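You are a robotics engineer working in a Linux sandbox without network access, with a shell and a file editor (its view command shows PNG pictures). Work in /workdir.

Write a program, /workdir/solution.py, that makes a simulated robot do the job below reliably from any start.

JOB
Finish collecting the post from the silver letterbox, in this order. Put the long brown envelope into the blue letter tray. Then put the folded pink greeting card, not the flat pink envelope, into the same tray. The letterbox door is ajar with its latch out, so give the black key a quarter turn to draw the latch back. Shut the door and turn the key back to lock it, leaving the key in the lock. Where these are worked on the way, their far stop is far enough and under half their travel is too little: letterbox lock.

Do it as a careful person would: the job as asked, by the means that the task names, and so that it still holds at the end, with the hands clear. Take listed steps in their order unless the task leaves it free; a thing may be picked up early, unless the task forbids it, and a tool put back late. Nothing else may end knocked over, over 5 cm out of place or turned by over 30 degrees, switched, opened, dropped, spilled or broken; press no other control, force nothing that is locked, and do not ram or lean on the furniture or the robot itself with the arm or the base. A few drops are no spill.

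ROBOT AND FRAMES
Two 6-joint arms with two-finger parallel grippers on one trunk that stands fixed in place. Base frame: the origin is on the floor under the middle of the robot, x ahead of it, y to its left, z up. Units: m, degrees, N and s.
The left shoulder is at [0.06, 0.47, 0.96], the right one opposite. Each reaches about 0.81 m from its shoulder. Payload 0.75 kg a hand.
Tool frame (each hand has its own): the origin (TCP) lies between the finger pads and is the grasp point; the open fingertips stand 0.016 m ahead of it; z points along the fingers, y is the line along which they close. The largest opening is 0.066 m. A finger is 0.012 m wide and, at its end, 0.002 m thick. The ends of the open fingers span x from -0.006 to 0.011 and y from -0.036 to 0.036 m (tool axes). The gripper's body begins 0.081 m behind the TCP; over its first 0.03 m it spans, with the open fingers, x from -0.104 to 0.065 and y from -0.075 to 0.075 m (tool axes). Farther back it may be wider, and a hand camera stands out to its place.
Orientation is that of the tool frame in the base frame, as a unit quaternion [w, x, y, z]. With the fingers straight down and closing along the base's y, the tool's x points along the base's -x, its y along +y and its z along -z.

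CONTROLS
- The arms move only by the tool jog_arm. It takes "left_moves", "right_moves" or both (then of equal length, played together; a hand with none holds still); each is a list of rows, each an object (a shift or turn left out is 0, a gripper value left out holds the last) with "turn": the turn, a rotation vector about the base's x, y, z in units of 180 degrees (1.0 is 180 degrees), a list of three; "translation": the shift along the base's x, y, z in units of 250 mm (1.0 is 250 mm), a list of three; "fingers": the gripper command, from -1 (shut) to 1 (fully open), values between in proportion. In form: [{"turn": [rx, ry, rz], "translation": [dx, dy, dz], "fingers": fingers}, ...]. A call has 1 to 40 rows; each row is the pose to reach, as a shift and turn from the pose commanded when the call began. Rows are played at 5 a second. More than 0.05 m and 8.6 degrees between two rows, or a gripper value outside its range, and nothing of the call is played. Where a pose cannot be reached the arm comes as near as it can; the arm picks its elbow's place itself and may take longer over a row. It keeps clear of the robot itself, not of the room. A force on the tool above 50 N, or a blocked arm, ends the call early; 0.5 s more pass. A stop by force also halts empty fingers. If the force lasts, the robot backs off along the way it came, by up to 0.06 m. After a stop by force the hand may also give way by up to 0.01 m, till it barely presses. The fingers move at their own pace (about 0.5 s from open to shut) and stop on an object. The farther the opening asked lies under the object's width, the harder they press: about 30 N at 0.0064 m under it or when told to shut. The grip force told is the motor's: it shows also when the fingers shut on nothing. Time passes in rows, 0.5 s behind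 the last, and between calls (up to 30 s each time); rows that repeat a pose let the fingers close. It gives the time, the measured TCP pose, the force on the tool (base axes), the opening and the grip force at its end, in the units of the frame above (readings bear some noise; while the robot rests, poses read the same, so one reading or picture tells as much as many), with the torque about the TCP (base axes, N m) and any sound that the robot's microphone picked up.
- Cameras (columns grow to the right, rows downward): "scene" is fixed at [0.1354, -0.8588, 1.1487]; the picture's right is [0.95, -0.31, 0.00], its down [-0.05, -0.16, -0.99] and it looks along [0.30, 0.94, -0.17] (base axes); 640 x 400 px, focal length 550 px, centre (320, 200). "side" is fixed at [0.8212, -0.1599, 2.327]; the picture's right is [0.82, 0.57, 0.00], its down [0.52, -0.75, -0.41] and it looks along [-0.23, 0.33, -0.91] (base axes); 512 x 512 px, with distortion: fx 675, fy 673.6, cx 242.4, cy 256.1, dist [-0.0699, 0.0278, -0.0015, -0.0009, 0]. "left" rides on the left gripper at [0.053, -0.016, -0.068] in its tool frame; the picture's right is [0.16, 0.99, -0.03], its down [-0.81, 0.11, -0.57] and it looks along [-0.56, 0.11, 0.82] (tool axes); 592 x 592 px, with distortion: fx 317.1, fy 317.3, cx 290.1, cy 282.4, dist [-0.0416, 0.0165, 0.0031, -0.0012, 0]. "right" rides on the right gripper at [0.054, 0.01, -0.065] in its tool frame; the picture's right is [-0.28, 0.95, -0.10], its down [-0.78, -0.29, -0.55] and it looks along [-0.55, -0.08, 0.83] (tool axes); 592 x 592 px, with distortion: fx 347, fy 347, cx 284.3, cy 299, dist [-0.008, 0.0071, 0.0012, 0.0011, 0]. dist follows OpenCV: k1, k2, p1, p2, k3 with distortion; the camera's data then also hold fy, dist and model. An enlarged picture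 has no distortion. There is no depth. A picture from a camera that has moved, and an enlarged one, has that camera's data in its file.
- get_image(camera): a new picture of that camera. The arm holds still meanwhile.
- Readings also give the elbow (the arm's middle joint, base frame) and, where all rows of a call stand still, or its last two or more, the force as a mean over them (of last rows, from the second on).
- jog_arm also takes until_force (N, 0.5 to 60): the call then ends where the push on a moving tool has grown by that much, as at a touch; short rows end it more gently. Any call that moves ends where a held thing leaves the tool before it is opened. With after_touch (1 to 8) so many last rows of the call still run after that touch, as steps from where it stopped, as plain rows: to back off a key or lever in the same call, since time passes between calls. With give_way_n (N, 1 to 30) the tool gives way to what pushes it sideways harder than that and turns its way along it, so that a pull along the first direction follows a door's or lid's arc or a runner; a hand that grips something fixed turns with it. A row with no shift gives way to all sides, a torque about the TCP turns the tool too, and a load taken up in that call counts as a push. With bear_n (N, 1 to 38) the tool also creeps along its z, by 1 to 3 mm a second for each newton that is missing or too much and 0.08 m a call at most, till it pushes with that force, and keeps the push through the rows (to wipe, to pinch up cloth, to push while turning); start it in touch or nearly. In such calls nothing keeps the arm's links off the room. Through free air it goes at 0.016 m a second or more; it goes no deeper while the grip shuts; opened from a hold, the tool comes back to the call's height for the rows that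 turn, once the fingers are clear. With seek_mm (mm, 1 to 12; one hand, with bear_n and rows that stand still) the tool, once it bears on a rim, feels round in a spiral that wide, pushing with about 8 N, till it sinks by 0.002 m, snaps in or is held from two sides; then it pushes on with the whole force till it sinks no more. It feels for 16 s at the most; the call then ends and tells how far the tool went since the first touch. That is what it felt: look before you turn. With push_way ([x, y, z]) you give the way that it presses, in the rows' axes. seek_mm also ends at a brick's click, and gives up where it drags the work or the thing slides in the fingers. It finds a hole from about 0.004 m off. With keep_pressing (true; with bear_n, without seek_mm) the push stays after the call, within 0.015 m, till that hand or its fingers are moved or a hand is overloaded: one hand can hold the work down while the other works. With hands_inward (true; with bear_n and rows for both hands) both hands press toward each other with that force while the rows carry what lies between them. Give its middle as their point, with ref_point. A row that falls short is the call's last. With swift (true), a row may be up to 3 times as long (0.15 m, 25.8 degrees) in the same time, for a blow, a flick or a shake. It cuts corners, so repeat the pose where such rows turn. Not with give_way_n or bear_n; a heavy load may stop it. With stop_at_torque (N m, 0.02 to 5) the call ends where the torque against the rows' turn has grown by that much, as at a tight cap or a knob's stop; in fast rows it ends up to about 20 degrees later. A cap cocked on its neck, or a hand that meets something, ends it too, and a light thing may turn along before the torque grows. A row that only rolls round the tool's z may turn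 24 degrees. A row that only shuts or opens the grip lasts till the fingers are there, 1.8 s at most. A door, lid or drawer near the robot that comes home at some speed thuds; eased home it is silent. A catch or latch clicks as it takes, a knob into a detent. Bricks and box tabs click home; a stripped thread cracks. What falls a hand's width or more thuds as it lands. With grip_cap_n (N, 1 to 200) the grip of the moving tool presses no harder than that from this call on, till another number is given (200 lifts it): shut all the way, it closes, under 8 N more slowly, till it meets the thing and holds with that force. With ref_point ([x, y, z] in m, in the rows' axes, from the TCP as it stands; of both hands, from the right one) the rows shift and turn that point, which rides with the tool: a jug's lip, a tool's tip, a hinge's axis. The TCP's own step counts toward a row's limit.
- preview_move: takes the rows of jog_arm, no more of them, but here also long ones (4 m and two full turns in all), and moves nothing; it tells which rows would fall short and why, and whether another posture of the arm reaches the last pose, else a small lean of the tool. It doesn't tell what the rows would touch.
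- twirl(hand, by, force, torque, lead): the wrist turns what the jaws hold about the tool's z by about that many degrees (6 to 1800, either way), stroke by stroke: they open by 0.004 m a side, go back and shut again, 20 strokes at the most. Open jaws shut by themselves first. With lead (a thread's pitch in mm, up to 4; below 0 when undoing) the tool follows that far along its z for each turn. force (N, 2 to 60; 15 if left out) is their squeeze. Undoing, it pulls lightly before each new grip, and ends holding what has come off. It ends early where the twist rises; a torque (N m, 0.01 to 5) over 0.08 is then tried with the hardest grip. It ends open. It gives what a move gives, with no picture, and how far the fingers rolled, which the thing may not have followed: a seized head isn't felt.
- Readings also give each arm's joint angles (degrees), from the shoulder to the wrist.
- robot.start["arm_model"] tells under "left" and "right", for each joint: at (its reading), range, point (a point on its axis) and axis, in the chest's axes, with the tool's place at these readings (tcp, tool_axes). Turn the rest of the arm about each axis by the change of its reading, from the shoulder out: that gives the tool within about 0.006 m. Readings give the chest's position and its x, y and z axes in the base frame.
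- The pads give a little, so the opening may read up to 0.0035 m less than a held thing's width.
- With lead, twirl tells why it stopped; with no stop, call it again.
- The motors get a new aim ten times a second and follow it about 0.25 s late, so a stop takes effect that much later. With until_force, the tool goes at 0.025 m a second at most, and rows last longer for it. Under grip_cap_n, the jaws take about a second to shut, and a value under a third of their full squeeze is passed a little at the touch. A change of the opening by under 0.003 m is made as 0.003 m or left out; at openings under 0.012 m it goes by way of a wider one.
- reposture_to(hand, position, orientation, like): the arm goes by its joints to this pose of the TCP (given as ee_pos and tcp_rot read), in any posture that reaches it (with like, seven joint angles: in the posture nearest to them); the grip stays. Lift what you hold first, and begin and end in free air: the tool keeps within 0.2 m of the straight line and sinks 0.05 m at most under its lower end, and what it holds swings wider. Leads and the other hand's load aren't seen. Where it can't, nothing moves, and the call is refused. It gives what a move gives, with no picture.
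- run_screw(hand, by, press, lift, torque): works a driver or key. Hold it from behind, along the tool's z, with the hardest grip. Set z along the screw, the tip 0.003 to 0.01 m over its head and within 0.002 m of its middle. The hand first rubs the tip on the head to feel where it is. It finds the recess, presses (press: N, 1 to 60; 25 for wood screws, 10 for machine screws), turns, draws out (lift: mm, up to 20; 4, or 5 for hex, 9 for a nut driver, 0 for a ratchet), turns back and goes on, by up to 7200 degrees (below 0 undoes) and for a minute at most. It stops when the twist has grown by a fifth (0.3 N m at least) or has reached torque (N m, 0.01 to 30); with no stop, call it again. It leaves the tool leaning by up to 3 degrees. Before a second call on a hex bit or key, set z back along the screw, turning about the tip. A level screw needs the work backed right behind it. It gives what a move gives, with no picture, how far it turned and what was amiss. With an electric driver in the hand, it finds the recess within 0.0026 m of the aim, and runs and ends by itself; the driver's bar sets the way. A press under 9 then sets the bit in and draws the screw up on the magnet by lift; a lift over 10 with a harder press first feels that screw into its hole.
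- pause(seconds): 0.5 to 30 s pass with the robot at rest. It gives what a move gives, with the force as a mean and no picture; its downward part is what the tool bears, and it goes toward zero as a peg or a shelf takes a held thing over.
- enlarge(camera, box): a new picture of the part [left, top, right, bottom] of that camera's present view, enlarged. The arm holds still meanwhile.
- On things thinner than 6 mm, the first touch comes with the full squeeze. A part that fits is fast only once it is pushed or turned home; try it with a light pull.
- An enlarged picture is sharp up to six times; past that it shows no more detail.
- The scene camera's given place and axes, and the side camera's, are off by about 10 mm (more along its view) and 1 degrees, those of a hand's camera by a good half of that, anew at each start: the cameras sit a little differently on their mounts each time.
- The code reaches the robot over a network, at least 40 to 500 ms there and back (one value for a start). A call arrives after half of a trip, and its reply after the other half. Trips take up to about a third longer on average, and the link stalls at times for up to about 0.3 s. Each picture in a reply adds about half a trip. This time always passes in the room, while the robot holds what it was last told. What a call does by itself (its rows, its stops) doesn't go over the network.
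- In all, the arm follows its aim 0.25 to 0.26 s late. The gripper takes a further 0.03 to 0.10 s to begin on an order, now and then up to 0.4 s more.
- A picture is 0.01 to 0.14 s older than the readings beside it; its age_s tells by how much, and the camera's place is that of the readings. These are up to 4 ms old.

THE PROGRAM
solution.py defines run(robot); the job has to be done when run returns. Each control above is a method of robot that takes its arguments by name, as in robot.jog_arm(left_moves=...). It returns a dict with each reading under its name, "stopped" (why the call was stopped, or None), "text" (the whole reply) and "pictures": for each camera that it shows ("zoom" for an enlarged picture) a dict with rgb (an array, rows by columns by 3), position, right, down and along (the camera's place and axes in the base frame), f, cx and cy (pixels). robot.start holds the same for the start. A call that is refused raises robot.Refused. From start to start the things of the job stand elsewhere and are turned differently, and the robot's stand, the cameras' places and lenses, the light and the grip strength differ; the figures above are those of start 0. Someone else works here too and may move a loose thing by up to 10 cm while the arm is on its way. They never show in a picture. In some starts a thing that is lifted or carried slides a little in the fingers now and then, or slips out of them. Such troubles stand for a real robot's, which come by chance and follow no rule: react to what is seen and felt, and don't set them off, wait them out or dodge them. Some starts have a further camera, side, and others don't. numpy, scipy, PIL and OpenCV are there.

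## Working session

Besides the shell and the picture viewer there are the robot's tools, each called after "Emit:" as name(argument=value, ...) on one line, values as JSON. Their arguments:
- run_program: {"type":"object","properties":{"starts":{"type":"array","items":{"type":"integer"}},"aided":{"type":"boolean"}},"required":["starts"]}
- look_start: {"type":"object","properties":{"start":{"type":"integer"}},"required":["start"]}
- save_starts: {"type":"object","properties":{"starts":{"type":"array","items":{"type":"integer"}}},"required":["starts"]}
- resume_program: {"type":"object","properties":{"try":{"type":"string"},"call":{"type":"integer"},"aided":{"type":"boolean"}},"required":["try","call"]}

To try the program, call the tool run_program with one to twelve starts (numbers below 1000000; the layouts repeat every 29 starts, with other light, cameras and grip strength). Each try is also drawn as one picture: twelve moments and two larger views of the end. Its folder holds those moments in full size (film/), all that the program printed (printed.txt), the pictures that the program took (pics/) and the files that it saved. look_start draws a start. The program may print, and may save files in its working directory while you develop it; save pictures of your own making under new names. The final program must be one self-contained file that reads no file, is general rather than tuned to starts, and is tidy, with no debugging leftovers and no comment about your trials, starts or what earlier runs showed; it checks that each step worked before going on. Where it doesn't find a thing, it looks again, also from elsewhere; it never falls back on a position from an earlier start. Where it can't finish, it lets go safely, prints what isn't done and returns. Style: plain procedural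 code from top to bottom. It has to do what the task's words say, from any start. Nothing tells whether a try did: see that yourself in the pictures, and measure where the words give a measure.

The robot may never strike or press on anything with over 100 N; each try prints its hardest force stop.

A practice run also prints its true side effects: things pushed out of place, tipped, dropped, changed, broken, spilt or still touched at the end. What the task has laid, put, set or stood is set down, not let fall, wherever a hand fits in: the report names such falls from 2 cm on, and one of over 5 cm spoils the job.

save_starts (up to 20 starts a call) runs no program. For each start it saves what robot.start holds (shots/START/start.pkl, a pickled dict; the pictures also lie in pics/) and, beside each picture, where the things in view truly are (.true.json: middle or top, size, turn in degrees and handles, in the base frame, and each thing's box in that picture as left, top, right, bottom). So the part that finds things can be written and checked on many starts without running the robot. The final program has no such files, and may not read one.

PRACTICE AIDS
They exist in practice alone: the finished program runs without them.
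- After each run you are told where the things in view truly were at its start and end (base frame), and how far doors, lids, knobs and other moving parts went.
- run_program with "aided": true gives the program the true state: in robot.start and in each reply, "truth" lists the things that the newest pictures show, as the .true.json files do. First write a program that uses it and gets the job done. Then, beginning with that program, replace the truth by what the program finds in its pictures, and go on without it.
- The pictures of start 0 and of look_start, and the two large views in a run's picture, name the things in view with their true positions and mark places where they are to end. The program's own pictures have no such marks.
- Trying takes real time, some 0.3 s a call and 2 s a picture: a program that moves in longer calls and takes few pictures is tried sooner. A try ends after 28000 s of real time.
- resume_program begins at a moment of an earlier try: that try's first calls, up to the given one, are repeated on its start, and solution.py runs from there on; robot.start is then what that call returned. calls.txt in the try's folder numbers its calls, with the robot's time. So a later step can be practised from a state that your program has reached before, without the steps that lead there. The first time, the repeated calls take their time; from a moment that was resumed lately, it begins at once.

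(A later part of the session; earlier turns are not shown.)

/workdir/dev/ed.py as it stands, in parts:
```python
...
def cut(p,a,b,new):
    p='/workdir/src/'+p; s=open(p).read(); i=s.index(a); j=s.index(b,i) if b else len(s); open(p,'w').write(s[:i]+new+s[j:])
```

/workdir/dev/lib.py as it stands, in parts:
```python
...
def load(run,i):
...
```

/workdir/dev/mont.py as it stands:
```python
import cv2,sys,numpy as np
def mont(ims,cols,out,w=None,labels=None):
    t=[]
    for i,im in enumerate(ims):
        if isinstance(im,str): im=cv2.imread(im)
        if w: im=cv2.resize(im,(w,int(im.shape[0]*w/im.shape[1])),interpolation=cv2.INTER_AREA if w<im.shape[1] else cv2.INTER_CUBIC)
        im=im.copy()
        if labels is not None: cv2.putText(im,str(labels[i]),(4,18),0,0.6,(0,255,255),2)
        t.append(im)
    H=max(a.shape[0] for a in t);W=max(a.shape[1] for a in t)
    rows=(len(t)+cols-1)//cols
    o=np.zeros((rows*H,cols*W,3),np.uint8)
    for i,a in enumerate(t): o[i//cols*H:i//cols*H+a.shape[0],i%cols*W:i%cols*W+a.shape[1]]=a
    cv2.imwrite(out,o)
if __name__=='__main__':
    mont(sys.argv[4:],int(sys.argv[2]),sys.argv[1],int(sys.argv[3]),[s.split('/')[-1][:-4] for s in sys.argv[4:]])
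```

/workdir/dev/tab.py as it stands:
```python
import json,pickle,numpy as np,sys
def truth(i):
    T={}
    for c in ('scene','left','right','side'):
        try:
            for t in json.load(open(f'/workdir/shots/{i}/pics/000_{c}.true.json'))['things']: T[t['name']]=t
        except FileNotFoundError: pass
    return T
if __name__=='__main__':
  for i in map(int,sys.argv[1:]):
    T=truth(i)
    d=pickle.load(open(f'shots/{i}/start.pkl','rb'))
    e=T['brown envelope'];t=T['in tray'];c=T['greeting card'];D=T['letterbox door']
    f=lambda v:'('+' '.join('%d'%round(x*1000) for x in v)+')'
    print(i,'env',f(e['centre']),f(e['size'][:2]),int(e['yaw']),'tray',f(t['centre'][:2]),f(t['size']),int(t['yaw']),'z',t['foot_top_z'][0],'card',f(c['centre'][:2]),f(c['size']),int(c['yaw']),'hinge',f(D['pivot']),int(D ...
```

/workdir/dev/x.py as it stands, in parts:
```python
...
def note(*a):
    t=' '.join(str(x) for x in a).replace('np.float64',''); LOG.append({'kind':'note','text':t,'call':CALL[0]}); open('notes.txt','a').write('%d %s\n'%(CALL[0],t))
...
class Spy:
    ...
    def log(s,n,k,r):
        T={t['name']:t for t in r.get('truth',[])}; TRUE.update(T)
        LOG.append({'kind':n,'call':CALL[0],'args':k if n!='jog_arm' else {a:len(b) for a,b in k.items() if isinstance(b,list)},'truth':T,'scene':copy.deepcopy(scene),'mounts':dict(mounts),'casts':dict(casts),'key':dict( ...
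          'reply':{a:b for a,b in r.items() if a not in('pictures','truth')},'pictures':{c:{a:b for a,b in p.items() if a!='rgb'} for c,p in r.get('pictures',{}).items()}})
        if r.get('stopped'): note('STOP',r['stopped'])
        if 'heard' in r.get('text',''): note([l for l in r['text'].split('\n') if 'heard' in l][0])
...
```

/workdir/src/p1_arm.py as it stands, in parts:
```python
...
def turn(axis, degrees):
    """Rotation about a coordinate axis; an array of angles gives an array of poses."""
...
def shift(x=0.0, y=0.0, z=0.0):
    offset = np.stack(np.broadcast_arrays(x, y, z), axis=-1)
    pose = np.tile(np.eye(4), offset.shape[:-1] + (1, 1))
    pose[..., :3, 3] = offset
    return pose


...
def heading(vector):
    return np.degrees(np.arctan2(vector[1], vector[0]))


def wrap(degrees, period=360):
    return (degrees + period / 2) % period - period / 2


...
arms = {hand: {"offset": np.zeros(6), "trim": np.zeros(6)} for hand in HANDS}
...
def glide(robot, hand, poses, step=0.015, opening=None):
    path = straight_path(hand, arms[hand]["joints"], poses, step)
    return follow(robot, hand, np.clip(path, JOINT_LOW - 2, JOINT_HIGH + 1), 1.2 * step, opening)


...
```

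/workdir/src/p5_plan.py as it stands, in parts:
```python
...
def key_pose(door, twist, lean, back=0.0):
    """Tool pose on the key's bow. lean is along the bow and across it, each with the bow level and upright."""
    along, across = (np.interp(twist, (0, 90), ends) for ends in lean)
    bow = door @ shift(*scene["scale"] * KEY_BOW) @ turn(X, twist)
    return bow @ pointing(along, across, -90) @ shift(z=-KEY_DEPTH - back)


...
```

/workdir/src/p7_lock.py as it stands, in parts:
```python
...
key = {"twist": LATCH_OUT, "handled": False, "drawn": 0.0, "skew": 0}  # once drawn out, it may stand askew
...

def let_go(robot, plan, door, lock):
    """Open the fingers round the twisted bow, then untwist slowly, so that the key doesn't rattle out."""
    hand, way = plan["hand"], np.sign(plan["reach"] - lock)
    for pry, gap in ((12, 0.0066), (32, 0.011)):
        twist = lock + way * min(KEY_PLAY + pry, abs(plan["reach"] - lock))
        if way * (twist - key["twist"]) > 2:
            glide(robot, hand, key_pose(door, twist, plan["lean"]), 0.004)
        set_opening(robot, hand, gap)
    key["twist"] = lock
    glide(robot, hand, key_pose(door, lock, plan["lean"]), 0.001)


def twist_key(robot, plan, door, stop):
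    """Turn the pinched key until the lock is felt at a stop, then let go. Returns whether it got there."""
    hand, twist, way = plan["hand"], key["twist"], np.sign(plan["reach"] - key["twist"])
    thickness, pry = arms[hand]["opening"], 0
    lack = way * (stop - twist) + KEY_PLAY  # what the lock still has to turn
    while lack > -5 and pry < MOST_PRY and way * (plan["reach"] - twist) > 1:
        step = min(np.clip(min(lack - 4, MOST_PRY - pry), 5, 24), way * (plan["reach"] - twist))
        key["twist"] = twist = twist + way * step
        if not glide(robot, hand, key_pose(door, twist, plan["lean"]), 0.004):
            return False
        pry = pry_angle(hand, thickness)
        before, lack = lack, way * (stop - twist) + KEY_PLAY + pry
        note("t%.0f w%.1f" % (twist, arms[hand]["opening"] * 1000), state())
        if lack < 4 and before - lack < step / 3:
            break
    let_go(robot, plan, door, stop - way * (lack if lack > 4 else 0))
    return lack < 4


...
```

```bash
cd /workdir && cat src/p5_plan.py
```

```text
# ---------------------------------------------------------------- planning

# Balls (x, y, z, radius) that cover the wrist and the gripper's body, in the tool frame.
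GRIPPER_BALLS = np.array(
    [(0, 0, -0.2, 0.036), (0, 0, -0.16, 0.034), (0, 0, -0.118, 0.038), (-0.083, 0, -0.103, 0.032),
     (0.05, 0, -0.074, 0.022), (-0.004, 0.036, -0.06, 0.024), (-0.004, -0.036, -0.06, 0.024)]
    + [(x, y, -0.09, 0.016) for x in (-0.021, 0.021) for y in (-0.063, 0.063)])
FOREARM_BALLS = np.array([(0, 0, z, 0.032) for z in np.linspace(0, 0.25, 6)])
FINGER_BALLS = np.array([(0.002, y, z, radius) for y in (-0.024, 0.024) for z, radius in ((0.011, 0.006), (-0.02, 0.014))])
TIP_BALL = (0, 0, 0, 0.035)
JOINT_COMFORT = np.array([15, 12, 28, 25, 18, 20])
RELAY_COST, PUSH_COST, IMPOSSIBLE = 3.0, 1.5, 100.0
KEY_DEPTH = 0.01  # the middle of the pinched bow lies this far ahead of the TCP
KEY_READY = 0.04  # from this far back the hand has its last look at the key


def block(pose, low, high):
    return pose @ shift(*np.add(low, high) / 2), np.subtract(high, low) / 2


def obstacles(hand, door=None, without=()):
    """Blocks that the arm has to keep clear of, but for the things named."""
    size = scene["scale"]
    blocks = {"robot": [block(np.eye(4), (-0.24, -0.6, 0.775), (0.18, 0.6, 0.833)),
                        block(np.eye(4), (-0.26, -0.07, 0.8), (-0.12, 0.07, 1.6)),
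                        block(shift(*SHOULDER[hand]), (-0.075, -0.075, -0.13), (0.075, 0.075, 0.03)),
                        block(shift(*SHOULDER[OTHER[hand]]), (-0.15, -0.1, -0.13), (0.3, 0.1, 0.55))],
              "desk": [block(shift(z=scene["desk"]), (-2, -2, -1), (2, 2, 0))]}
    if "box" in scene:
        blocks["box"] = [block(scene["box"], -size * BOX_HALF, size * BOX_HALF),
                         block(scene["door"] if door is None else door, *size * DOOR_EXTENT)]
        blocks["wall"] = [block(scene["box"], (0.25, -2, -1), (1, 2, 2))]
    for name in SHAPES.keys() & scene.keys():
        parts = parts_of(name) if name == "tray" else [np.vstack(parts_of(name))]
        blocks[name] = [block(scene[name], part.min(axis=0), part.max(axis=0)) for part in parts]
    return [each for name, group in blocks.items() if name not in without for each in group]


def gaps(poses, balls, blocks):
    """For each pose, the least distance between the balls that it carries and the blocks."""
    points = balls[:, :3] @ np.swapaxes(poses[..., :3, :3], -1, -2) + poses[..., None, :3, 3]
    least = np.full(poses.shape[:-2], 1.0)
    for pose, half in blocks:
        beyond = np.abs(apply(inverse(pose), points)) - half
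        distance = np.linalg.norm(np.maximum(beyond, 0), axis=-1) + np.minimum(beyond.max(axis=-1), 0)
        least = np.minimum(least, (distance - balls[:, 3]).min(axis=-1))
    return least


def arm_gaps(hand, joints, blocks):
    _, forearm, tool = link_poses(hand, joints)
    return np.minimum(gaps(forearm, FOREARM_BALLS, blocks), gaps(tool, GRIPPER_BALLS, blocks))


def strain(margin, comfortable):
    """A cost that is nil for a comfortable margin and rises steeply once none is left."""
    lack = np.maximum(0, 1 - margin / comfortable)
    return lack**2 + IMPOSSIBLE * lack * (lack > 1)


def rate(hand, poses, blocks, extra=0.0):
    """Costs and joint angles for sequences of tool poses; lack of room in or around the arm costs."""
    joints = np.array([joints_for(hand, poses, bend) for bend in (1, -1)])
    margins = np.minimum(joints - JOINT_LOW, JOINT_HIGH - joints).min(axis=2)
    jumps = np.abs(np.diff(joints, axis=2)).max(axis=(2, 3), initial=0)
    costs = extra + strain(margins, JOINT_COMFORT).sum(axis=2) + strain(110 - jumps, 60)
    costs += strain(np.abs(joints[..., 4]).min(axis=2) - 8, 22)
    able = joints[costs < IMPOSSIBLE]
    back_of_desk = [block(scene["box"], (0.03, -1, -1), (1, 1, 0.07))]
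    costs[costs < IMPOSSIBLE] += (3 * strain(arm_gaps(hand, able, blocks).min(axis=1), 0.05)
                                  + np.clip(0.5 - arm_gaps(hand, able, back_of_desk).min(axis=1) / 0.12, 0, 1))
    return costs.min(axis=0), joints[costs.argmin(axis=0), range(len(poses))]


def route(hand, goal, load, without):
    """The shortest way to a posture that stays high and clear; load is balls in the hand."""
    start, routes, detours = arms[hand]["joints"], [], []
    for part, shoulder, elbow in itertools.product((0, 0.3), (0, -12, -25, -40, -60), (0, -20, -45, 20)):
        vias = np.array([[1 - part, part], [part, 1 - part]]) @ [start, goal] + [0, shoulder, elbow, 0, 0, 0]
        routes.append([start, *np.clip(vias, JOINT_LOW, JOINT_HIGH), goal])
        detours.append(np.hypot(shoulder, elbow) * (1 - part) / 150)
    routes = np.array(routes)
    joints = np.concatenate([np.linspace(routes[:, i], routes[:, i + 1], 15, axis=1) for i in range(3)], axis=1)
    tools, costs = tool_pose(hand, joints), np.array(detours)
    balls = np.array([TIP_BALL, *load])
    low_air = [block(shift(z=scene["desk"]), (-2, -2, -1), (2, 2, 0.2))]
    for blocks, weight in ((obstacles(hand, without=without), 10), (low_air, 0.3)):
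        gap = np.minimum(arm_gaps(hand, joints, blocks), gaps(tools, balls, blocks))
        lack = np.maximum(0, 1 - gap / 0.08) ** 2
        costs += weight * (lack.max(axis=1) + lack.mean(axis=1))
    return routes[costs.argmin(), 1:]


def travel(robot, hand, goal, load=(), without=(), opening=None):
    """Go to a posture, planning anew if the arm halts on the way. Returns whether it arrived."""
    for _ in range(3):
        if follow(robot, hand, route(hand, goal, load, without), 0.02 if len(load) else 0.035, opening):
            return True
        if arms[hand]["slipped"]:
            break
    return False


def viewpoint(view, points, posture, load=(), without=(), eye=None):
    """A posture near the given one from which a hand, screened as in its view, sees the points."""
    hand = view["camera"]
    blocks = obstacles(hand, without=without)
    free = cv2.distanceTransform(np.pad(np.uint8(~view["screened"]), 1), cv2.DIST_L2, 3)
    best, chance = posture, np.random.default_rng(0)
    for spread in (30, 30, 20, 10, 5):
        joints = np.clip([best, *chance.normal(best, spread, (800, 6))], JOINT_LOW + 5, JOINT_HIGH - 5)
        tools = tool_pose(hand, joints)
        back = view["tool"] @ inverse(tools)
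        pixels = project(view, points @ np.swapaxes(back[:, :3, :3], 1, 2) + back[:, None, :3, 3])
        room = np.minimum(arm_gaps(hand, joints, blocks), gaps(tools, np.array([TIP_BALL, *load]), blocks))
        costs = np.linalg.norm(joints - posture, axis=1) / 200 - 3 * np.minimum(sample(free, pixels) / 35, 1).mean(axis=1)
        costs += strain(room - 0.02, 0.04) + strain(np.sign(posture[4]) * joints[:, 4] - 12, 15)
        if eye is not None:
            costs += np.linalg.norm((tools @ mounts[hand])[:, :3, 3] - eye, axis=1) ** 2 / 0.02
        best = joints[costs.argmin()]
    return best


def pinch(yaw, pitch, roll):
    """Tool pose that has the pads at the origin."""
    return pointing(yaw, pitch, roll) @ shift(*-PADS)


def sheet_size(name):
    sizes = {"envelope": (ENVELOPE_LENGTH, ENVELOPE_WIDTH), "card": (CARD_HEIGHT, CARD_WIDTH),
             "fallen card": (CARD_WIDTH, CARD_HEIGHT)}
    return scene["scale"] * np.array(sizes[name])


# A grip consists of the tool poses, in the thing's frame, for looking, getting ready, pinching and
# lifting; the held edge in the tool frame (x runs along the sheet, z is up once it lies); and a cost.

def edge_grips(name):
    """Ways to take the envelope by an end that juts out, or the fallen card by its raised edge."""
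    length, width = sheet_size(name)
    if name == "envelope":
        edges, tilts = turn(Z, [-90, 90]) @ shift(-length / 2), [4]
    else:
        edges, tilts = [shift(-length / 2) @ turn(Y, -2 * CARD_SPREAD) @ shift(length) @ turn(Z, 180)], [4, 20, 35]
    for edge, tilt, yaw, roll in itertools.product(edges, tilts, range(-120, 121, 15), (-90, 90)):
        hold = edge @ shift(0.014, (0.016 - width / 2) * np.clip(yaw / 75, -1, 1)) @ turn(Z, yaw)
        grasp = hold @ pinch(0, tilt, roll)
        poses = [hold @ pinch(0, 32, roll) @ shift(z=-0.1), grasp @ shift(z=-0.045), grasp,
                 shift(z=0.07) @ grasp @ shift(z=-0.02)]
        yield poses, inverse(hold @ pinch(0, 0, roll)) @ edge, (yaw / 90) ** 2 + (tilt / 25) ** 2


def card_grips():
    """Ways to take the card by the free upper corner of one leaf."""
    length, width = sheet_size("card")
    fold = shift(-width * np.cos(np.radians(CARD_SPREAD)) / 2, 0, length)
    for side, lean, tilt, roll in itertools.product((-1, 1), (-25, 0, 25, 50), (0, -15, 15), (-90, 90)):
        upper, lower = (fold @ turn(Z, leaf * CARD_SPREAD) @ shift(width / 2) @ turn(Z, 90 * side) @ turn(Y, 90)
                        for leaf in (side, -side))
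        hold = upper @ shift(0.018, side * (0.021 - width / 2)) @ turn(Z, side * lean)
        grasp = hold @ pinch(0, tilt, roll)
        poses = [shift(z=0.03) @ grasp @ shift(z=-0.11), grasp @ shift(z=-0.055), grasp, shift(z=0.1) @ grasp]
        yield poses, inverse(hold @ pinch(0, 0, roll)) @ lower, (lean / 90) ** 2 + 0.4 * (lean < 0) + abs(tilt) / 15


def grips_for(name):
    """The poses, held edges and costs of all grips on a thing, as three arrays."""
    grips = card_grips() if name == "card" else edge_grips(name)
    return [np.array(column) for column in zip(*grips)]


def load_balls(name, sheet):
    """Balls that cover a held thing, in the tool frame."""
    length, width = sheet_size(name)
    points = [(x * length, y * width, 0) for x in (0, 0.5, 1) for y in (-0.5, 0.5)]
    return np.c_[apply(sheet, points), np.full(len(points), 0.01)]


def rate_grips(hand, name, poses, extra):
    blocks = obstacles(hand, without=(name,))
    room = gaps(poses[:, 2], FINGER_BALLS, blocks)
    return rate(hand, poses, blocks, extra + strain(room, 0.01))


def plan_laying(hand, name, grip):
    """The best way to lay a held thing in the tray, far edge first."""
    length, width = sheet_size(name)
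    sheet = grips_for(name)[1][grip]
    x, y, yaw, bend, back = np.transpose(list(itertools.product(
        np.linspace(-0.06, 0.06, 5), (-0.03, 0, 0.03), range(0, 360, 15), (0, 0.5, 1), (0, 0.1))))
    places = shift(x, y, 0.004) @ turn(Z, yaw)
    reach = np.abs(places[:, :2, 3]) + np.abs(places[:, :2, :2]) @ [length / 2, width / 2]
    room = (scene["scale"] * np.array([TRAY_LENGTH, TRAY_WIDTH]) / 2 - reach).min(axis=1) - 0.01
    places, bend, back, room = (each[room > 0] for each in (places, bend, back, room))
    far = scene["tray"] @ places @ shift(length / 2)
    hanging = shift(-back, 0, 0.12) @ turn(Y, 40 + 200 * back) @ shift(-length)
    lying = shift((0.1 * bend - 0.94) * length, 0, 0.012 + (0.19 + 0.1 * bend) * length) @ turn(Y, 36 + 34 * bend)
    if name == "fallen card":  # it doesn't bend between its fold and its edge
        lying = turn(Y, 34 + 24 * bend) @ shift(-length)
    poses = np.stack([far @ hanging, far @ turn(Y, 40) @ shift(-length), far @ lying], axis=1) @ inverse(sheet)
    around = obstacles(hand, without=(name, "tray", "desk"))
    descent = np.linspace(poses[:, 0], poses[:, 1], 4, axis=1)
    extra = 2 * strain(room, 0.04) + (bend - 0.4) ** 2 + 3 * back
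    extra += strain(gaps(descent, load_balls(name, sheet), around).min(axis=1), 0.04)
    costs, joints = rate(hand, poses, obstacles(hand, without=(name,)), extra)
    best = costs.argmin()
    return {"cost": costs[best], "poses": poses[best], "joints": joints[best]}


def relay_places(name):
    """Where a thing can be set down again: the envelope on the letterbox, the card on the desk."""
    if name == "envelope":
        x, y, yaw = np.transpose(list(itertools.product((-0.03, -0.015), (-0.05, 0, 0.05), range(-60, 61, 15))))
        return scene["box"] @ shift(x, y, scene["scale"] * BOX_HALF[2]) @ turn(Z, yaw)
    x, y, yaw = np.transpose(list(itertools.product(
        (-0.37, -0.31, -0.25), np.linspace(-0.25, 0.25, 9), range(0, 360, 30))))
    places = scene["box"] @ shift(*scene["scale"] * np.array([x, y, 0 * x - BOX_HALF[2]])) @ turn(Z, yaw)
    balls = np.array([(0, 0, height, 0.09) for height in (0.03, 0.1)])
    return places[gaps(places, balls, obstacles("left", without=(name, "desk"))) > 0]


def plan_relay(hand, name, grip):
    """The best way to set a held thing down where the other hand can take it on to the tray."""
    poses, _, costs = grips_for(name)
    places = relay_places(name)
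    setting, joints = rate_grips(hand, name, places[:, None] @ poses[grip], 3 * costs[grip])
    near = np.argsort(setting)[:60]
    taking, _ = rate_grips(OTHER[hand], name, (places[near, None, None] @ poses).reshape(-1, 4, 4, 4),
                           np.tile(costs, len(near)))
    totals = setting[near, None] + taking.reshape(len(near), -1)
    total, onward = cheapest(totals.min(axis=0), lambda grip: plan_laying(OTHER[hand], name, grip)["cost"])
    best = near[totals[:, onward].argmin()]
    return {"cost": RELAY_COST + total, "place": places[best], "joints": joints[best]}


def cheapest(costs, further_cost, most=20):
    """The least sum of a known cost and a further one that is slow to find, with its index."""
    best = (np.inf, 0)
    for index in np.argsort(costs)[:most]:
        if costs[index] > min(best[0] - 0.3, IMPOSSIBLE):
            break
        best = min(best, (costs[index] + further_cost(index), index))
    return best


def plan_picking(name):
    """The hand and grip that best take a thing and can then bring it to the tray."""
    poses, _, extra = grips_for(name)
    plans = []
    for plan_next, most in ((plan_laying, 12), (plan_relay, 2)):
        for hand in HANDS:
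            costs, joints = rate_grips(hand, name, scene[name] @ poses, extra)
            total, grip = cheapest(costs, lambda grip: plan_next(hand, name, grip)["cost"], most)
            plans.append({"cost": total, "hand": hand, "grip": grip, "joints": joints[grip]})
        best = min(plans, key=lambda plan: plan["cost"])
        if best["cost"] < RELAY_COST + 1:
            break
    return best


def swung(door, degrees):
    """The door's pose after it has been swung towards shut."""
    hinge = scene["scale"] * DOOR_HINGE
    return door @ shift(*hinge) @ turn(Z, degrees) @ shift(*-hinge)


def key_pose(door, twist, lean, back=0.0):
    """Tool pose on the key's bow. lean is along the bow and across it, each with the bow level and upright."""
    along, across = (np.interp(twist, (0, 90), ends) for ends in lean)
    bow = door @ shift(*scene["scale"] * KEY_BOW) @ turn(X, twist)
    return bow @ pointing(along, across, -90) @ shift(z=-KEY_DEPTH - back)


def best_of_hands(poses, blocks_for, extra):
    """The hand that best follows one of several sequences of poses, with the index of that one."""
    plans = []
    for hand in HANDS:
        costs, joints = rate(hand, np.array(poses), blocks_for(hand), np.array(extra))
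        plans.append({"cost": costs.min(), "hand": hand, "index": costs.argmin(), "joints": joints[costs.argmin()]})
    return min(plans, key=lambda plan: plan["cost"])


def plan_stroke(door, swing, twist, goal):
    """The best way to take the key as it stands, swing the door by it and turn it to or towards a goal."""
    options, poses, extra = [], [], []
    for along, slip, level, upright, short in itertools.product(
            (0, -6, 6, -12, 12, -20, 20), (0, -10, 10), (0, 6), (0, -6, 6), (0, 20, 45, 75)):
        lean, reach = ((along, along + slip), (level, upright)), goal - np.sign(goal - twist) * short
        if abs(goal - twist) - short >= 25:
            options.append({"lean": lean, "reach": reach})
            ready = key_pose(door, twist, lean, KEY_READY)
            poses.append([shift(z=0.05) @ ready, ready]
                         + [key_pose(swung(door, swing), each, lean) for each in np.linspace(twist, reach, 5)])
            extra.append(np.sum(np.square([along / 25, slip / 9, level / 20, upright / 9, short / 33])))
    plan = best_of_hands(poses, lambda hand: obstacles(hand, swung(door, swing)), extra)
    return dict(plan, **options[plan["index"]])


def plan_push(door, swing):
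    """The best way to swing the door by pushing it with the fingertips."""
    angles = np.array(list(itertools.product((-30, 0, 30), (10, 25, 40, 55), (-90, 0, 90, 180))))
    grips = shift(*scene["scale"] * PUSH_SPOT) @ pinch(*angles.T)
    poses = [[door @ shift(-0.05, 0, 0.03) @ grip, door @ shift(-0.03) @ grip, swung(door, swing) @ grip] for grip in grips]
    plan = best_of_hands(poses, lambda hand: obstacles(hand, swung(door, swing)), np.sum(angles[:, :2] ** 2, axis=1) / 2000)
    return dict(plan, grip=grips[plan["index"]])
```

```bash
cd /workdir && cat src/p6_post.py; cat dev/b.sh dev/ed.py dev/r.py dev/s.py dev/a33.py
```

```text
# ---------------------------------------------------------------- finding things

open_views = {}  # a view from each hand with its fingers wide open


def lookout(hand, inward=0):
    """Posture with the hand high up and looking down, turned that far towards the other arm."""
    waist = turn(Z, -inward if hand == "left" else inward)
    return joints_for(hand, shift(*SHOULDER[hand]) @ waist @ shift(0.25, 0, 0.28) @ pointing(0, 82, 0), 1)


def park(robot, hand):
    if np.abs(arms[hand]["joints"] - lookout(hand)).max() > 5:
        travel(robot, hand, lookout(hand))


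def fixed_views(robot):
    return [take_view(robot, camera) for camera in robot.start["pictures"] if camera not in HANDS]


def get_ready(robot):
    """Raise both arms and calibrate their cameras. Returns the views taken on the way."""
    take_readings(robot.start)
    believe(belief["mean"])
    views = []
    for hand in HANDS:
        views.append(make_view(robot.start["pictures"][hand], hand))
        reset_aim(robot, hand)
        for inward in (50, 0):
            raised = np.r_[arms[hand]["joints"][0], lookout(hand)[1:]]
            follow(robot, hand, [raised, lookout(hand, inward)], opening=FULL_OPENING)
            views.append(take_view(robot, hand))
        calibrate_mount(views[-3:])
        open_views[hand] = views[-1]
    views += fixed_views(robot)
    for camera in robot.start["pictures"]:
        calibrate_colours([view for view in views if view["camera"] == camera])
    return views


def view_of_place(robot, place, aside=0.0):
    """A view down on a place from the nearer hand."""
    hand = min(HANDS, key=lambda hand: np.linalg.norm(place - SHOULDER[hand]))
    facing = shift(*place) @ turn(Z, heading(place - SHOULDER[hand]))
    ring = apply(facing, 0.17 * turn(Z, range(0, 360, 30))[:, :3, 0])
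    posture = np.r_[heading(facing[:, 0]), lookout(hand)[1:]]
    eye = apply(facing, [-0.1, aside, 1.27 - place[2]])
    park(robot, OTHER[hand])
    travel(robot, hand, viewpoint(open_views[hand], ring, posture, eye=eye), opening=FULL_OPENING)
    return take_view(robot, hand)


def find(robot, names, views, place=None):
    """Find a thing that has one of several shapes: in the views, near a place, or all around.

    Returns the name of its shape, or None.
    """
    doubt = max(0.015, np.sqrt(belief["covariance"][1, 1]))
    sweep = list(itertools.product((50, 0, -45, -90, 80), HANDS))
    found, visited = [], []
    for _ in range(16):
        for view, name in itertools.product(views, names):
            place_view(view)
            found += sightings(view, name, scene["desk"] + scene["scale"] * LEVELS.get(name, 0), doubt)
        group = consensus(found)
        note("group", [(each["name"][0], each["view"]["camera"][:2], round(each["score"], 2)) for each in group])
        if len(group) > 1 and group[0]["score"] > 0.82:
            break
        place = group[0]["pose"][:3, 3] if group else place
        visits = 3 if place is None else sum(np.linalg.norm(place - each) < 0.15 for each in visited)
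        if visits < (3 if group else 1):
            visited.append(place)
            views = [view_of_place(robot, place, (0, 0.2, -0.2)[visits])]
        elif sweep:
            inward, hand = sweep.pop(0)
            travel(robot, hand, lookout(hand, inward), opening=FULL_OPENING)
            views = [take_view(robot, hand)]
        else:
            break
    for name in names:
        scene.pop(name, None)
    if not group:
        return None
    name = group[0]["name"]
    suppose(name, group[0]["pose"])
    for each in group:
        alike = track(each["view"], name, shift(*each["pose"][:3, 3]) @ turn(Z, heading(scene[name][:, 0])))
        if alike and alike["score"] > 0.85 * group[0]["score"]:
            learn(alike)
    return name


def place_letterbox():
    """Guess where the letterbox and its door are from the envelope that lies on it."""
    flipped = 180 * (scene["envelope"][0, 0] < 0)
    scene["box"] = scene["envelope"] @ turn(Z, flipped) @ shift(*scene["scale"] * BOX_UNDER_ENVELOPE)
    shut = scene["box"] @ shift(*scene["scale"] * (BOX_HINGE - DOOR_HINGE))
    suppose("door", swung(shut, -AJAR))


def blank_out(view, name):
    """The view with whatever has a thing's colour counted as hiding what is behind it."""
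    hidden = grow(colour_mask(view, name, shaded=True), 5)
    return dict(view, screened=view["screened"] | hidden, blind=view["blind"] | hidden)


def observe(view, name):
    """Learn a thing's place from a view, be it where it was expected or not. Returns if it is seen."""
    tracked = track(view, name, scene[name])
    note("track", name, tracked and (round(tracked["agreement"], 2), round(tracked["score"], 2), six(scene[name], tracked["pose"])))
    if tracked and tracked["agreement"] > 0.6 and learn(tracked):
        return True
    found = sightings(view, name, scene[name][2, 3], 0.015, shaded=True) + [tracked] * bool(tracked)
    best = max(found, key=lambda each: each["score"], default=None)
    note("look", name, best and (round(best["score"], 2), six(scene[name], best["pose"])))
    if best is None or best["score"] < 0.78:
        return False
    suppose(name, best["pose"])
    return learn(best)


def landmarks(name):
    """Points along a thing's edges."""
    edges = [np.linspace(part, np.roll(part, 1, axis=0), 3, endpoint=False) for part in parts_of(name)]
    return apply(scene[name], np.concatenate(edges, axis=1).reshape(-1, 3))


def near(pose, other, distance, degrees):
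    move, spin = difference(pose, other)
    return np.linalg.norm(move) < distance and np.linalg.norm(spin) < degrees


# ---------------------------------------------------------------- the post

def shows_at_pads(view, name, tool):
    """Whether a thing's colour shows just ahead of the fingertips of a tool pose."""
    ahead = silhouette(view, tool, [box_corners((-0.03, -0.015, 0.005), (0.02, 0.015, 0.08))])
    note("shows", int(colour_mask(view, name, shaded=True)[ahead].sum()))
    return colour_mask(view, name, shaded=True)[ahead].sum() > 200


def pick(robot, name, plan):
    """Look at a thing from ever closer, pinch it and lift it. Returns whether it is held."""
    hand, expected, poses = plan["hand"], scene[name], grips_for(name)[0][plan["grip"]]
    park(robot, OTHER[hand])
    overview = viewpoint(open_views[hand], landmarks(name), plan["joints"][0])
    if not (travel(robot, hand, overview, opening=FULL_OPENING)
            and observe(take_view(robot, hand), name) and near(scene[name], expected, 0.03, 15)
            and follow(robot, hand, straight_path(hand, plan["joints"][0], scene[name] @ poses[0])[-1:])):
        return False
    view = take_view(robot, hand)
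    if not ((observe(view, name) or shows_at_pads(view, name, scene[name] @ poses[2]))
            and near(scene[name], expected, 0.04, 20)):
        return False
    look, ready, pinching, lifted = scene[name] @ poses
    if glide(robot, hand, ready, opening=0.042) and settle(robot, hand, ready, 0.004):
        settle(robot, hand, pinching, 0.003)
        set_opening(robot, hand, 0.0)
        if glide(robot, hand, lifted) and shows_at_pads(take_view(robot, hand), name, arms[hand]["pose"]):
            return True
        if arms[hand]["slipped"]:
            return False
        glide(robot, hand, shift(z=0.004) @ pinching, 0.008)
        set_opening(robot, hand, 0.03)
    glide(robot, hand, [ready, look])
    return False


def set_down(robot, hand, name, grip, place):
    """Set a held thing down as it stood before, but at that place."""
    poses, sheets, _ = grips_for(name)
    look, ready, pinching, _ = shift(z=0.005) @ place @ poses[grip]
    above = rate_grips(hand, name, place @ poses[[grip]], 0.0)[1][0, 3]
    if travel(robot, hand, above, load_balls(name, sheets[grip]), (name,)):
        settle(robot, hand, shift(z=0.025) @ pinching, 0.004)
        if not arms[hand]["slipped"]:
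            glide(robot, hand, pinching, 0.006)
            set_opening(robot, hand, 0.03)
            glide(robot, hand, [ready, look])


def deliver(robot, name, hand, grip):
    """Lay a held thing in the tray, or else set it down for the other hand. Returns whether it was laid."""
    load = load_balls(name, grips_for(name)[1][grip])
    sure = False
    for _ in range(5):
        plan, expected = plan_laying(hand, name, grip), scene["tray"]
        note("lay", round(plan["cost"], 1))
        relay = plan_relay(hand, name, grip) if plan["cost"] > RELAY_COST + 1 else plan
        if relay["cost"] < min(plan["cost"] - 1, IMPOSSIBLE):
            set_down(robot, hand, name, grip, relay["place"])
            return False
        if plan["cost"] >= IMPOSSIBLE or not travel(robot, hand, plan["joints"][0], load, (name,)):
            break
        view = blank_out(take_view(robot, hand), name)
        if observe(blank_out(view, "envelope"), "tray") or sure:
            if near(scene["tray"], expected, 0.02, 6):
                return lay(robot, hand, scene["tray"] @ inverse(expected) @ plan["poses"])
        elif travel(robot, hand, viewpoint(view, landmarks("tray"), plan["joints"][0], load, (name,)), load, (name,)):
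            observe(blank_out(take_view(robot, hand), name), "tray")
            sure = True
        else:
            break
    if not arms[hand]["slipped"]:
        set_down(robot, hand, name, grip, scene[name])
    return False


def lay(robot, hand, poses):
    """Lower a held thing into the tray, let go and rise again. Returns whether it was let go there."""
    hover, _, lying = poses
    for way in (poses, lying):
        if glide(robot, hand, way) or arms[hand]["slipped"]:
            break
    set_opening(robot, hand, 0.04)
    clear = arms[hand]["pose"] @ shift(z=-0.04)
    glide(robot, hand, [clear, shift(z=0.08) @ clear, hover])
    return True


def lies_in_tray(robot, name):
    """Whether a thing's colour is seen to lie within the tray."""
    for aside in (0, 0.15):
        view = view_of_place(robot, scene["tray"][:3, 3], aside)
        observe(view, "tray")
        place_view(view)
        tray = grow(silhouette(view, scene["tray"], [np.vstack(parts_of("tray"))]), 8) & ~view["blind"]
        floor = silhouette(view, scene["tray"], parts_of("tray")[-1:])
        labels = cv2.connectedComponents(colour_mask(view, name, shaded=True))[1]
        patch = (labels > 0) & np.isin(labels, labels[floor])
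        note("in tray", round(patch[tray].mean(), 2), round((patch & tray).sum() / (patch.sum() + 1), 2))
        if (patch & tray).sum() > max(0.03 * tray.sum(), 0.7 * patch.sum()):
            return True
    return False


def put_in_tray(robot, names):
    """Bring a thing, in whichever of its shapes it is found, into the tray. Returns whether it is there."""
    name = next(name for name in names if name in scene)
    for _ in range(7):
        plan, place = plan_picking(name), scene[name][:3, 3]
        note("pick", name, plan["hand"], plan["grip"], round(plan["cost"], 1))
        if plan["cost"] < IMPOSSIBLE and pick(robot, name, plan):
            laid = deliver(robot, name, plan["hand"], plan["grip"])
            place = np.r_[arms[plan["hand"]]["pose"][:2, 3], place[2]]
            del scene[name]
            if laid and lies_in_tray(robot, name):
                return True
        name = find(robot, names, [view_of_place(robot, place, -0.1)] + fixed_views(robot), place)
        if name is None or near(shift(*scene[name][:3, 3]), shift(*scene["tray"][:3, 3]), 0.14, 1):
            return lies_in_tray(robot, names[0])
    return False
cd /workdir; cat src/p*.py "$@" dev/x.py > solution.py; python3 -c "import solution"
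def sub(p,*pairs):
    p='/workdir/src/'+p; s=open(p).read()
    for a,b in zip(pairs[::2],pairs[1::2]):
        assert s.count(a)==1,(p,a,s.count(a)); s=s.replace(a,b)
    open(p,'w').write(s)
def cut(p,a,b,new):
    p='/workdir/src/'+p; s=open(p).read(); i=s.index(a); j=s.index(b,i) if b else len(s); open(p,'w').write(s[:i]+new+s[j:])
# summary of runs: python3 dev/r.py 016 [starts] [k = key part only | p = post part only]
import sys,glob,pickle,re,numpy as np
A=sys.argv[2:]; S=[a for a in A if a.isdigit()]
for d in sorted(glob.glob(f'/workdir/runs/{sys.argv[1]}_start*'),key=lambda d:int(d.split('start')[-1])):
    i=d.split('start')[-1]
    if S and i not in S: continue
    t=open(d+'/notes.txt').read().strip().split('\n')
    k=([n for n,l in enumerate(t) if ' stroke ' in l]+[len(t)])[0]
    t=t[k:] if 'k' in A else t[:k] if 'p' in A else t
    o='';last=None
    for l in t:
        c,_,r=l.partition(' '); r=re.sub(r'[(),\[\]]','',r).replace('envelope','env').replace('track ','').replace('np.float32','')
        if r.startswith('~') and 'v' not in A: continue
        o+=(' ' if c==last else '|%s '%c)+r; last=c
    print('#'+i,o)
# stroke detail: python3 dev/s.py run start from to
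from lib import *
L=load(sys.argv[1],int(sys.argv[2])); a,b=map(int,sys.argv[3:5]); p0=None
np.set_printoptions(precision=0)
for c in range(a,b+1):
    e=entry(L,c)
    if e['kind']!='jog_arm': continue
    h=list(e['args'])[0].split('_')[0]; restore(e); take_readings(e['reply']); T=e['all']; K=T['letterbox lock']; D=T['letterbox door']
    pad=apply(arms[h]['pose'],PADS); bow=np.array(D['handles'][0])
    if p0 is None: p0=pad,bow; R=turn(Z,heading(K['axis']))[:3,:3]
    print(c,'w%.1f'%(arms[h]['opening']*1000),'L',K['now'],'D',D['now'],'pad',(pad-p0[0])@R*1000,'bow',(bow-p0[1])@R*1000,'yaw %.0f'%(heading(K['axis'])+D['now']),'up',np.degrees(-np.array(D['axis'])@R)[:2],'key',(np.array(k['centre'])-K['pivot'])@turn(Z,heading(K['axis']))[:3,:3]*1000 if (k:=e['truth'].get('black key')) else '',k and 'kyaw %.0f hyaw %.0f'%(wrap(k['yaw']-heading(K['axis']),180),heading(arms[h]['pose'][:,2])-heading(K['axis'])),k and k['tilt'])
# key axial offset history
from lib import *
import os,re
for d in sorted(glob.glob('/workdir/runs/0*_start*')):
    run,i=re.findall(r'(\d+)_start(\d+)',d)[0]
    if run not in sys.argv[1:] or not os.path.exists(d+'/log.pkl'): continue
    L=[e for e in pickle.load(open(d+'/log.pkl','rb')) if e['kind']=='jog_arm' and 'black key' in e['truth'] and 'letterbox lock' in e['truth']]
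    seg=[]
    for e in L:
        K=e['truth']['letterbox lock']; k=e['truth']['black key']; a=np.array(K['axis']); a=a/np.linalg.norm(a)
        x=(np.array(k['centre'])-K['pivot'])@a*1000
        held=any(0.003<e['reply'][h+'_grip_width']<0.012 and e['reply'][h+'_grip_force']>2 for h in HANDS)
        if not seg or seg[-1][0]!=held: seg.append([held,[],0])
        seg[-1][1].append(x); seg[-1][2]=K['now']
    print(run,i,' '.join(('[%.1f..%.1f L%.0f]'%(np.mean(s[1]),np.mean(s[1][-3:]),s[2])) if s[0] else '%.1f'%np.mean(s[1][-4:]) for s in seg[:11]))
```

```bash
cd /workdir && cat dev/e16.py dev/q.py; cat dev/lib.py | head -70; python3 - <<'E'
import pickle
L=pickle.load(open('/workdir/runs/036_start205/log.pkl','rb'))
for e in L:
    if e['kind']!='note' and 'black key' in e['truth']:
        print(e['truth']['black key'], e['truth'].get('letterbox lock')); break
E
grep -h heard runs/03*/notes.txt | cut -d' ' -f2- | sort | uniq -c | sort -rn | head
```

```text
def koff():
    K=TRUE['letterbox lock']; k=TRUE['black key']; R=turn(Z,heading(K['axis']))[:3,:3]
    d=(np.array(k['centre'])-K['pivot'])@R*1000
    return d,k['tilt'],wrap(k['yaw']-heading(K['axis']),180)
def ks():
    d,t,y=koff(); return '%.0f,%.0f,%.0f t%s y%.0f'%(*d,t,y)
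def run(robot):
    note('EXP job',do_job(robot),ks())
    rng=np.random.default_rng(int(scene['desk']*1e6))
    plan=plan_turning(0,LATCH_OUT); hand=plan['hand']; al=plan['lean'][0][0]
    travel(robot,hand,plan['joints'][0])
    for n in range(12):
        if koff()[0][0]<-5: break
        across,dz,dx,yaw=[int(rng.choice(o)) for o in ((0,6),(-1,0,1),(0,2),(-6,0,6))]
        lean=((al+yaw,al+yaw),(across,0)); plan['lean']=lean
        settle(robot,hand,key_pose(scene['door'],0,lean,KEY_READY),0.003); door=observe_door(take_view(robot,hand))
        if door is None: break
        set_opening(robot,hand,0.035)
        settle(robot,hand,key_pose(door,0,lean),0.001); set_opening(robot,hand,0.0)
        door=door@shift(dx/1000,0,dz/1000); key['twist']=-25
        glide(robot,hand,key_pose(door,-25,lean),0.004); a=ks()
        let_go(robot,plan,door,0); b=ks(); set_opening(robot,hand,0.025)
        glide(robot,hand,arms[hand]['pose']@shift(z=-KEY_READY),0.008); set_opening(robot,hand,FULL_OPENING)
        note('EXP',across,dz,dx,yaw,'|',a,'|',b,'|',ks(),'KICK'*int(koff()[0][0]<-5))
import numpy as np
P=[]; H='left'
def show(r,t):
    T={x['name']:x for x in r['truth']}; K=T['letterbox lock']; k=T['black key']; a=np.array(K['axis']); d=np.array(k['centre'])-K['pivot']; y=np.cross([0,0,1],a)
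    p=np.array(r[H+'_ee_pos']); P.append(p)
    print(t,'w%.1f'%(r[H+'_grip_width']*1000),'g%.0f'%r[H+'_grip_force'],'k %.0f %.0f %.0f'%(d@a*1000,d@y*1000,d[2]*1000),'t%s y%.0f'%(k['tilt'],(k['yaw']-np.degrees(np.arctan2(a[1],a[0]))+90)%180-90),'L%s'%K['now'],'h %.1f %.1f %.1f'%((p-P[0])@a*1000,(p-P[0])@y*1000,(p-P[0])[2]*1000),end=' | '); return a
def jog(robot,t,rows,**k): return show(robot.jog_arm(**{H+'_moves':rows},**k),t)
def f(w): return {'fingers':2*w/0.066-1}
import glob,pickle,sys,time
sys.path.insert(0,'/workdir/dev')
from mont import mont
from tab import truth
for _f in sorted(glob.glob('/workdir/src/p*.py')): exec(compile(open(_f).read(),_f,'exec'))
np.set_printoptions(precision=1,suppress=True,linewidth=200)
def start(i): return pickle.load(open(f'/workdir/shots/{i}/start.pkl','rb'))
def true_door(T):
    s=T['in tray']['size'][1]/0.3305; D=T['letterbox door']
    yaw=heading(np.array(D['pivot'])-D['handles'][0])-heading(DOOR_HINGE-KEY_BOW)
    return shift(*D['handles'][0])@turn(Z,yaw)@shift(*(-KEY_BOW*s))
def six(a,b):
    d=inverse(a)@b; return np.r_[d[:3,3]*1000,Rotation.from_matrix(d[:3,:3]).as_rotvec(degrees=True)]
def true_world(i):
    T=truth(i%29); s=T['in tray']['size'][1]/0.3305; W={}
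    door=true_door(T); byaw=heading(door[:3,0])+25
    e=T['brown envelope']; W['envelope']=shift(*e['centre'])@turn(Z,byaw+wrap(e['yaw']+90-byaw,180))
    desk=T['in tray']['centre'][2]-T['in tray']['size'][2]/2
    t=T['in tray']; W['tray']=shift(*t['centre'][:2],desk)@turn(Z,t['yaw']-90)
    c=T['greeting card']; W['card']=shift(*c['centre'][:2],desk)@turn(Z,c['yaw'])@shift(-0.0036*s,-0.0139*s)@turn(Z,15.5)
    W['door']=door
    return W,s,desk
def survey_views(i,run='014'):
    S=pickle.load(open(f'/workdir/runs/{run}_start{i}/survey.pkl','rb')); V=[]
    for h in HANDS: mounts[h]=np.eye(4)
    take_readings(S['start'])
    for h in HANDS: V.append(make_view(S['start']['pictures'][h],h))
    for c,p,a in S['views']:
        for h in HANDS: arms[h].update(a[h])
        V.append(make_view(p,c))
    return V
def draw(im,v,pose,parts,col):
    for c in cv2.findContours(silhouette(v,pose,parts).astype(np.uint8),cv2.RETR_LIST,1)[0]: cv2.polylines(im,[c],True,col)
def bgr(v): return np.ascontiguousarray(v['rgb'][...,::-1])
def set_true(i):
    W,s,desk=true_world(i); scene.update(W,scale=s,desk=desk)
    scene['box']=W['door']@shift(*DOOR_HINGE*s)@turn(Z,25)@shift(*-BOX_HINGE*s); return s
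def note(*a): print(*a)
def load(run,i):
    d=f'/workdir/runs/{run}_start{i}'; L=pickle.load(open(d+'/log.pkl','rb'))
    F=[f for f in sorted(glob.glob(d+'/pics/*.png')) if '/000_' not in f]
    for e,f in zip([e for e in L if e['kind'] in('get_image','enlarge')],F): e['file']=f
    if 'casts' not in L[0]:
        for c in L[0]['pictures']:
            G=sorted(glob.glob(d+f'/pics/*_{c}.png'))[:3 if c in HANDS else 2]
            calibrate_colours([{'camera':c,'smooth':cv2.GaussianBlur(np.float32(cv2.imread(g)[...,::-1]),(0,0),0.9)} for g in G])
    else: casts.update([e for e in L if 'casts' in e][-1]['casts'])
    T={}
    for e in L:
        T=dict(T,**e.get('truth',{})); e['all']=T
    return L
def entry(L,c): return [e for e in L if e['call']==c and e['kind']!='note'][0]
def restore(e):
    scene.clear(); scene.update(e['scene']); mounts.clear(); mounts.update(e['mounts'])
    for h in HANDS: arms[h].update(e['arms'][h])
    belief.update({k:v.copy() for k,v in e['belief'].items()})
    if len(belief['mean'])==42:
        ix=list(range(38))+list(range(34,42)); belief['mean']=belief['mean'][ix]; belief['covariance']=belief['covariance'][np.ix_(ix,ix)]+np.diag([0]*38+[1]*4+[0]*4)
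def view_of(e):
    restore(e); (c,p),=e['pictures'].items()
    return make_view(dict(p,rgb=cv2.imread(e['file'])[...,::-1]),e['args']['camera'])
def state(): return ''
     10 heard: thudTraceback (most recent call last):
  File "<stdin>", line 2, in <module>
FileNotFoundError: [Errno 2] No such file or directory: '/workdir/runs/036_start205/log.pkl'
```

```bash
cd /workdir && cat runs/036_start205/printed.txt | head -c 2500; echo; cat > dev/a34.py <<'E'
# key state before/after each release at L~0
from lib import *
import os,re
for d in sorted(glob.glob('/workdir/runs/0*_start*')):
    run,i=re.findall(r'(\d+)_start(\d+)',d)[0]
    if run not in sys.argv[1:] or not os.path.exists(d+'/log.pkl'): continue
    A=pickle.load(open(d+'/log.pkl','rb'))
    L=[e for e in A if e['kind']!='note' and 'black key' in e['truth'] and 'letterbox lock' in e['truth']]
    def ks(e):
        K=e['truth']['letterbox lock']; k=e['truth']['black key']; R=turn(Z,heading(K['axis']))[:3,:3]
        return np.r_[(np.array(k['centre'])-K['pivot'])@R*1000,k['tilt'],wrap(k['yaw']-heading(K['axis']),180),K['now']]
    f=lambda v:'%.0f,%.0f,%.0f t%.0f y%.0f L%.0f'%tuple(v)
    print(run,i,'start',np.mean([ks(e) for e in L[:8]],axis=0),np.std([ks(e) for e in L[:8]],axis=0))
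print(L[0]['truth']['black key'],L[0]['truth']['letterbox lock'])
E
python3 dev/a34.py 029 037
```

```text
s w9.7 g0 k -4 -0 0 t1 y0 L0.0 h 0.0 0.0 0.0 | None -2.8 1 40.0 | None -2.8 2 44.0 | None -2.1 1 41.0 | None -3.6 5 40.0 | None -5.0 2 43.0 | None -6.4 3 43.0 | None -6.4 2 39.0 | None -8.5 2 38.0 | None -9.2 2 43.0 | None -12.0 2 43.0 | None -12.0 2 43.0 | None -12.0 2 41.0 | None -12.0 1 42.0 | None -12.7 2 40.0 | None -14.2 2 40.0 | None -14.2 2 40.0 | 
029 119 start [-2.2 -0.1  0.   2.  -0.3  0. ] [0. 0. 0. 0. 0. 0.]
029 122 start [-1.9  0.5  0.   2.  -0.5  0. ] [0. 0. 0. 0. 0. 0.]
029 127 start [-2.2 -0.3  0.   2.   0.4  0. ] [0. 0. 0. 0. 0. 0.]
029 144 start [-3.2  0.1  0.   2.   0.1  0. ] [0. 0. 0. 0. 0. 0.]
029 205 start [-1.9  0.6  0.   2.   0.7  0. ] [0. 0. 0. 0. 0. 0.]
029 206 start [-2.2 -0.1  0.   2.  -0.3  0. ] [0. 0. 0. 0. 0. 0.]
037 119 start [-2.2 -0.1  0.   2.  -0.3  0. ] [0. 0. 0. 0. 0. 0.]
037 122 start [-1.9  0.5  0.   2.  -0.5  0. ] [0. 0. 0. 0. 0. 0.]
037 126 start [-2.2 -0.4 -1.   2.  -0.2  0. ] [0. 0. 0. 0. 0. 0.]
037 205 start [-1.9  0.6  0.   2.   0.7  0. ] [0. 0. 0. 0. 0. 0.]
{'name': 'black key', 'centre': [0.391, 0.357, 0.831], 'size': [0.039, 0.023, 0.005], 'yaw': 17.0, 'tilt': 2, 'foot_top_z': [0.827, 0.834]} {'name': 'letterbox lock', 'centre': [0.408, 0.354, 0.831], 'moves': 'turns', 'axis': [0.96, 0.28, 0.0], 'pivot': [0.393, 0.357, 0.831], 'now': 0.0, 'shut_open': [0.0, 90.0]}
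```

```bash
cd /workdir
python3 - <<'E'
import sys; sys.path.insert(0,'dev')
from ed import *
cut('p7_lock.py','def let_go','def twist_key','''LOW = [0.003]
def let_go(robot, plan, door, lock):
    """Untwist to the lock's angle and open, with the upper finger laying the key to rest in its slot."""
    hand = plan["hand"]
    key["twist"] = lock
    glide(robot, hand, key_pose(door, lock, plan["lean"]), 0.004)
    if lock < 10:
        held = arms[hand]["pose"]
        for opening, lower in ((0.0, 0.0), (0.005, 0.0005), (0.0085, 0.002)):
            glide(robot, hand, shift(z=-LOW[0] - lower) @ held, 0.004, opening)
            note("lg", "w%.1f" % (1000 * arms[hand]["opening"]), "z%.1f" % (1000 * (arms[hand]["pose"] - held)[2, 3]), ks())
        glide(robot, hand, held, 0.0005)


''')
E
sed -e "s/note('EXP job',do_job(robot),ks())/views=get_ready(robot); find(robot,['envelope'],views); place_letterbox(); find(robot,['card'],views); find(robot,['tray'],views); place_letterbox(); note('EXP job',lock_letterbox(robot),ks())/" dev/e16.py > dev/e17.py; sed -i "s/d,t,y=koff(); return '%.0f,%.0f,%.0f t%s y%.0f'%(\*d,t,y)/d,t,y=koff(); return '%.0f,%.0f,%.0f t%s y%.0f h%.0f'%(*d,t,y,1000*np.ptp(TRUE['black key']['foot_top_z']))/" dev/e17.py; cp dev/e17.py dev/e17b.py; sed -i "s/views=get_ready.*ks())/note('EXP job',do_job(robot),ks())/" dev/e17b.py; sh dev/b.sh dev/e17b.py
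```

```text
(no output)
```

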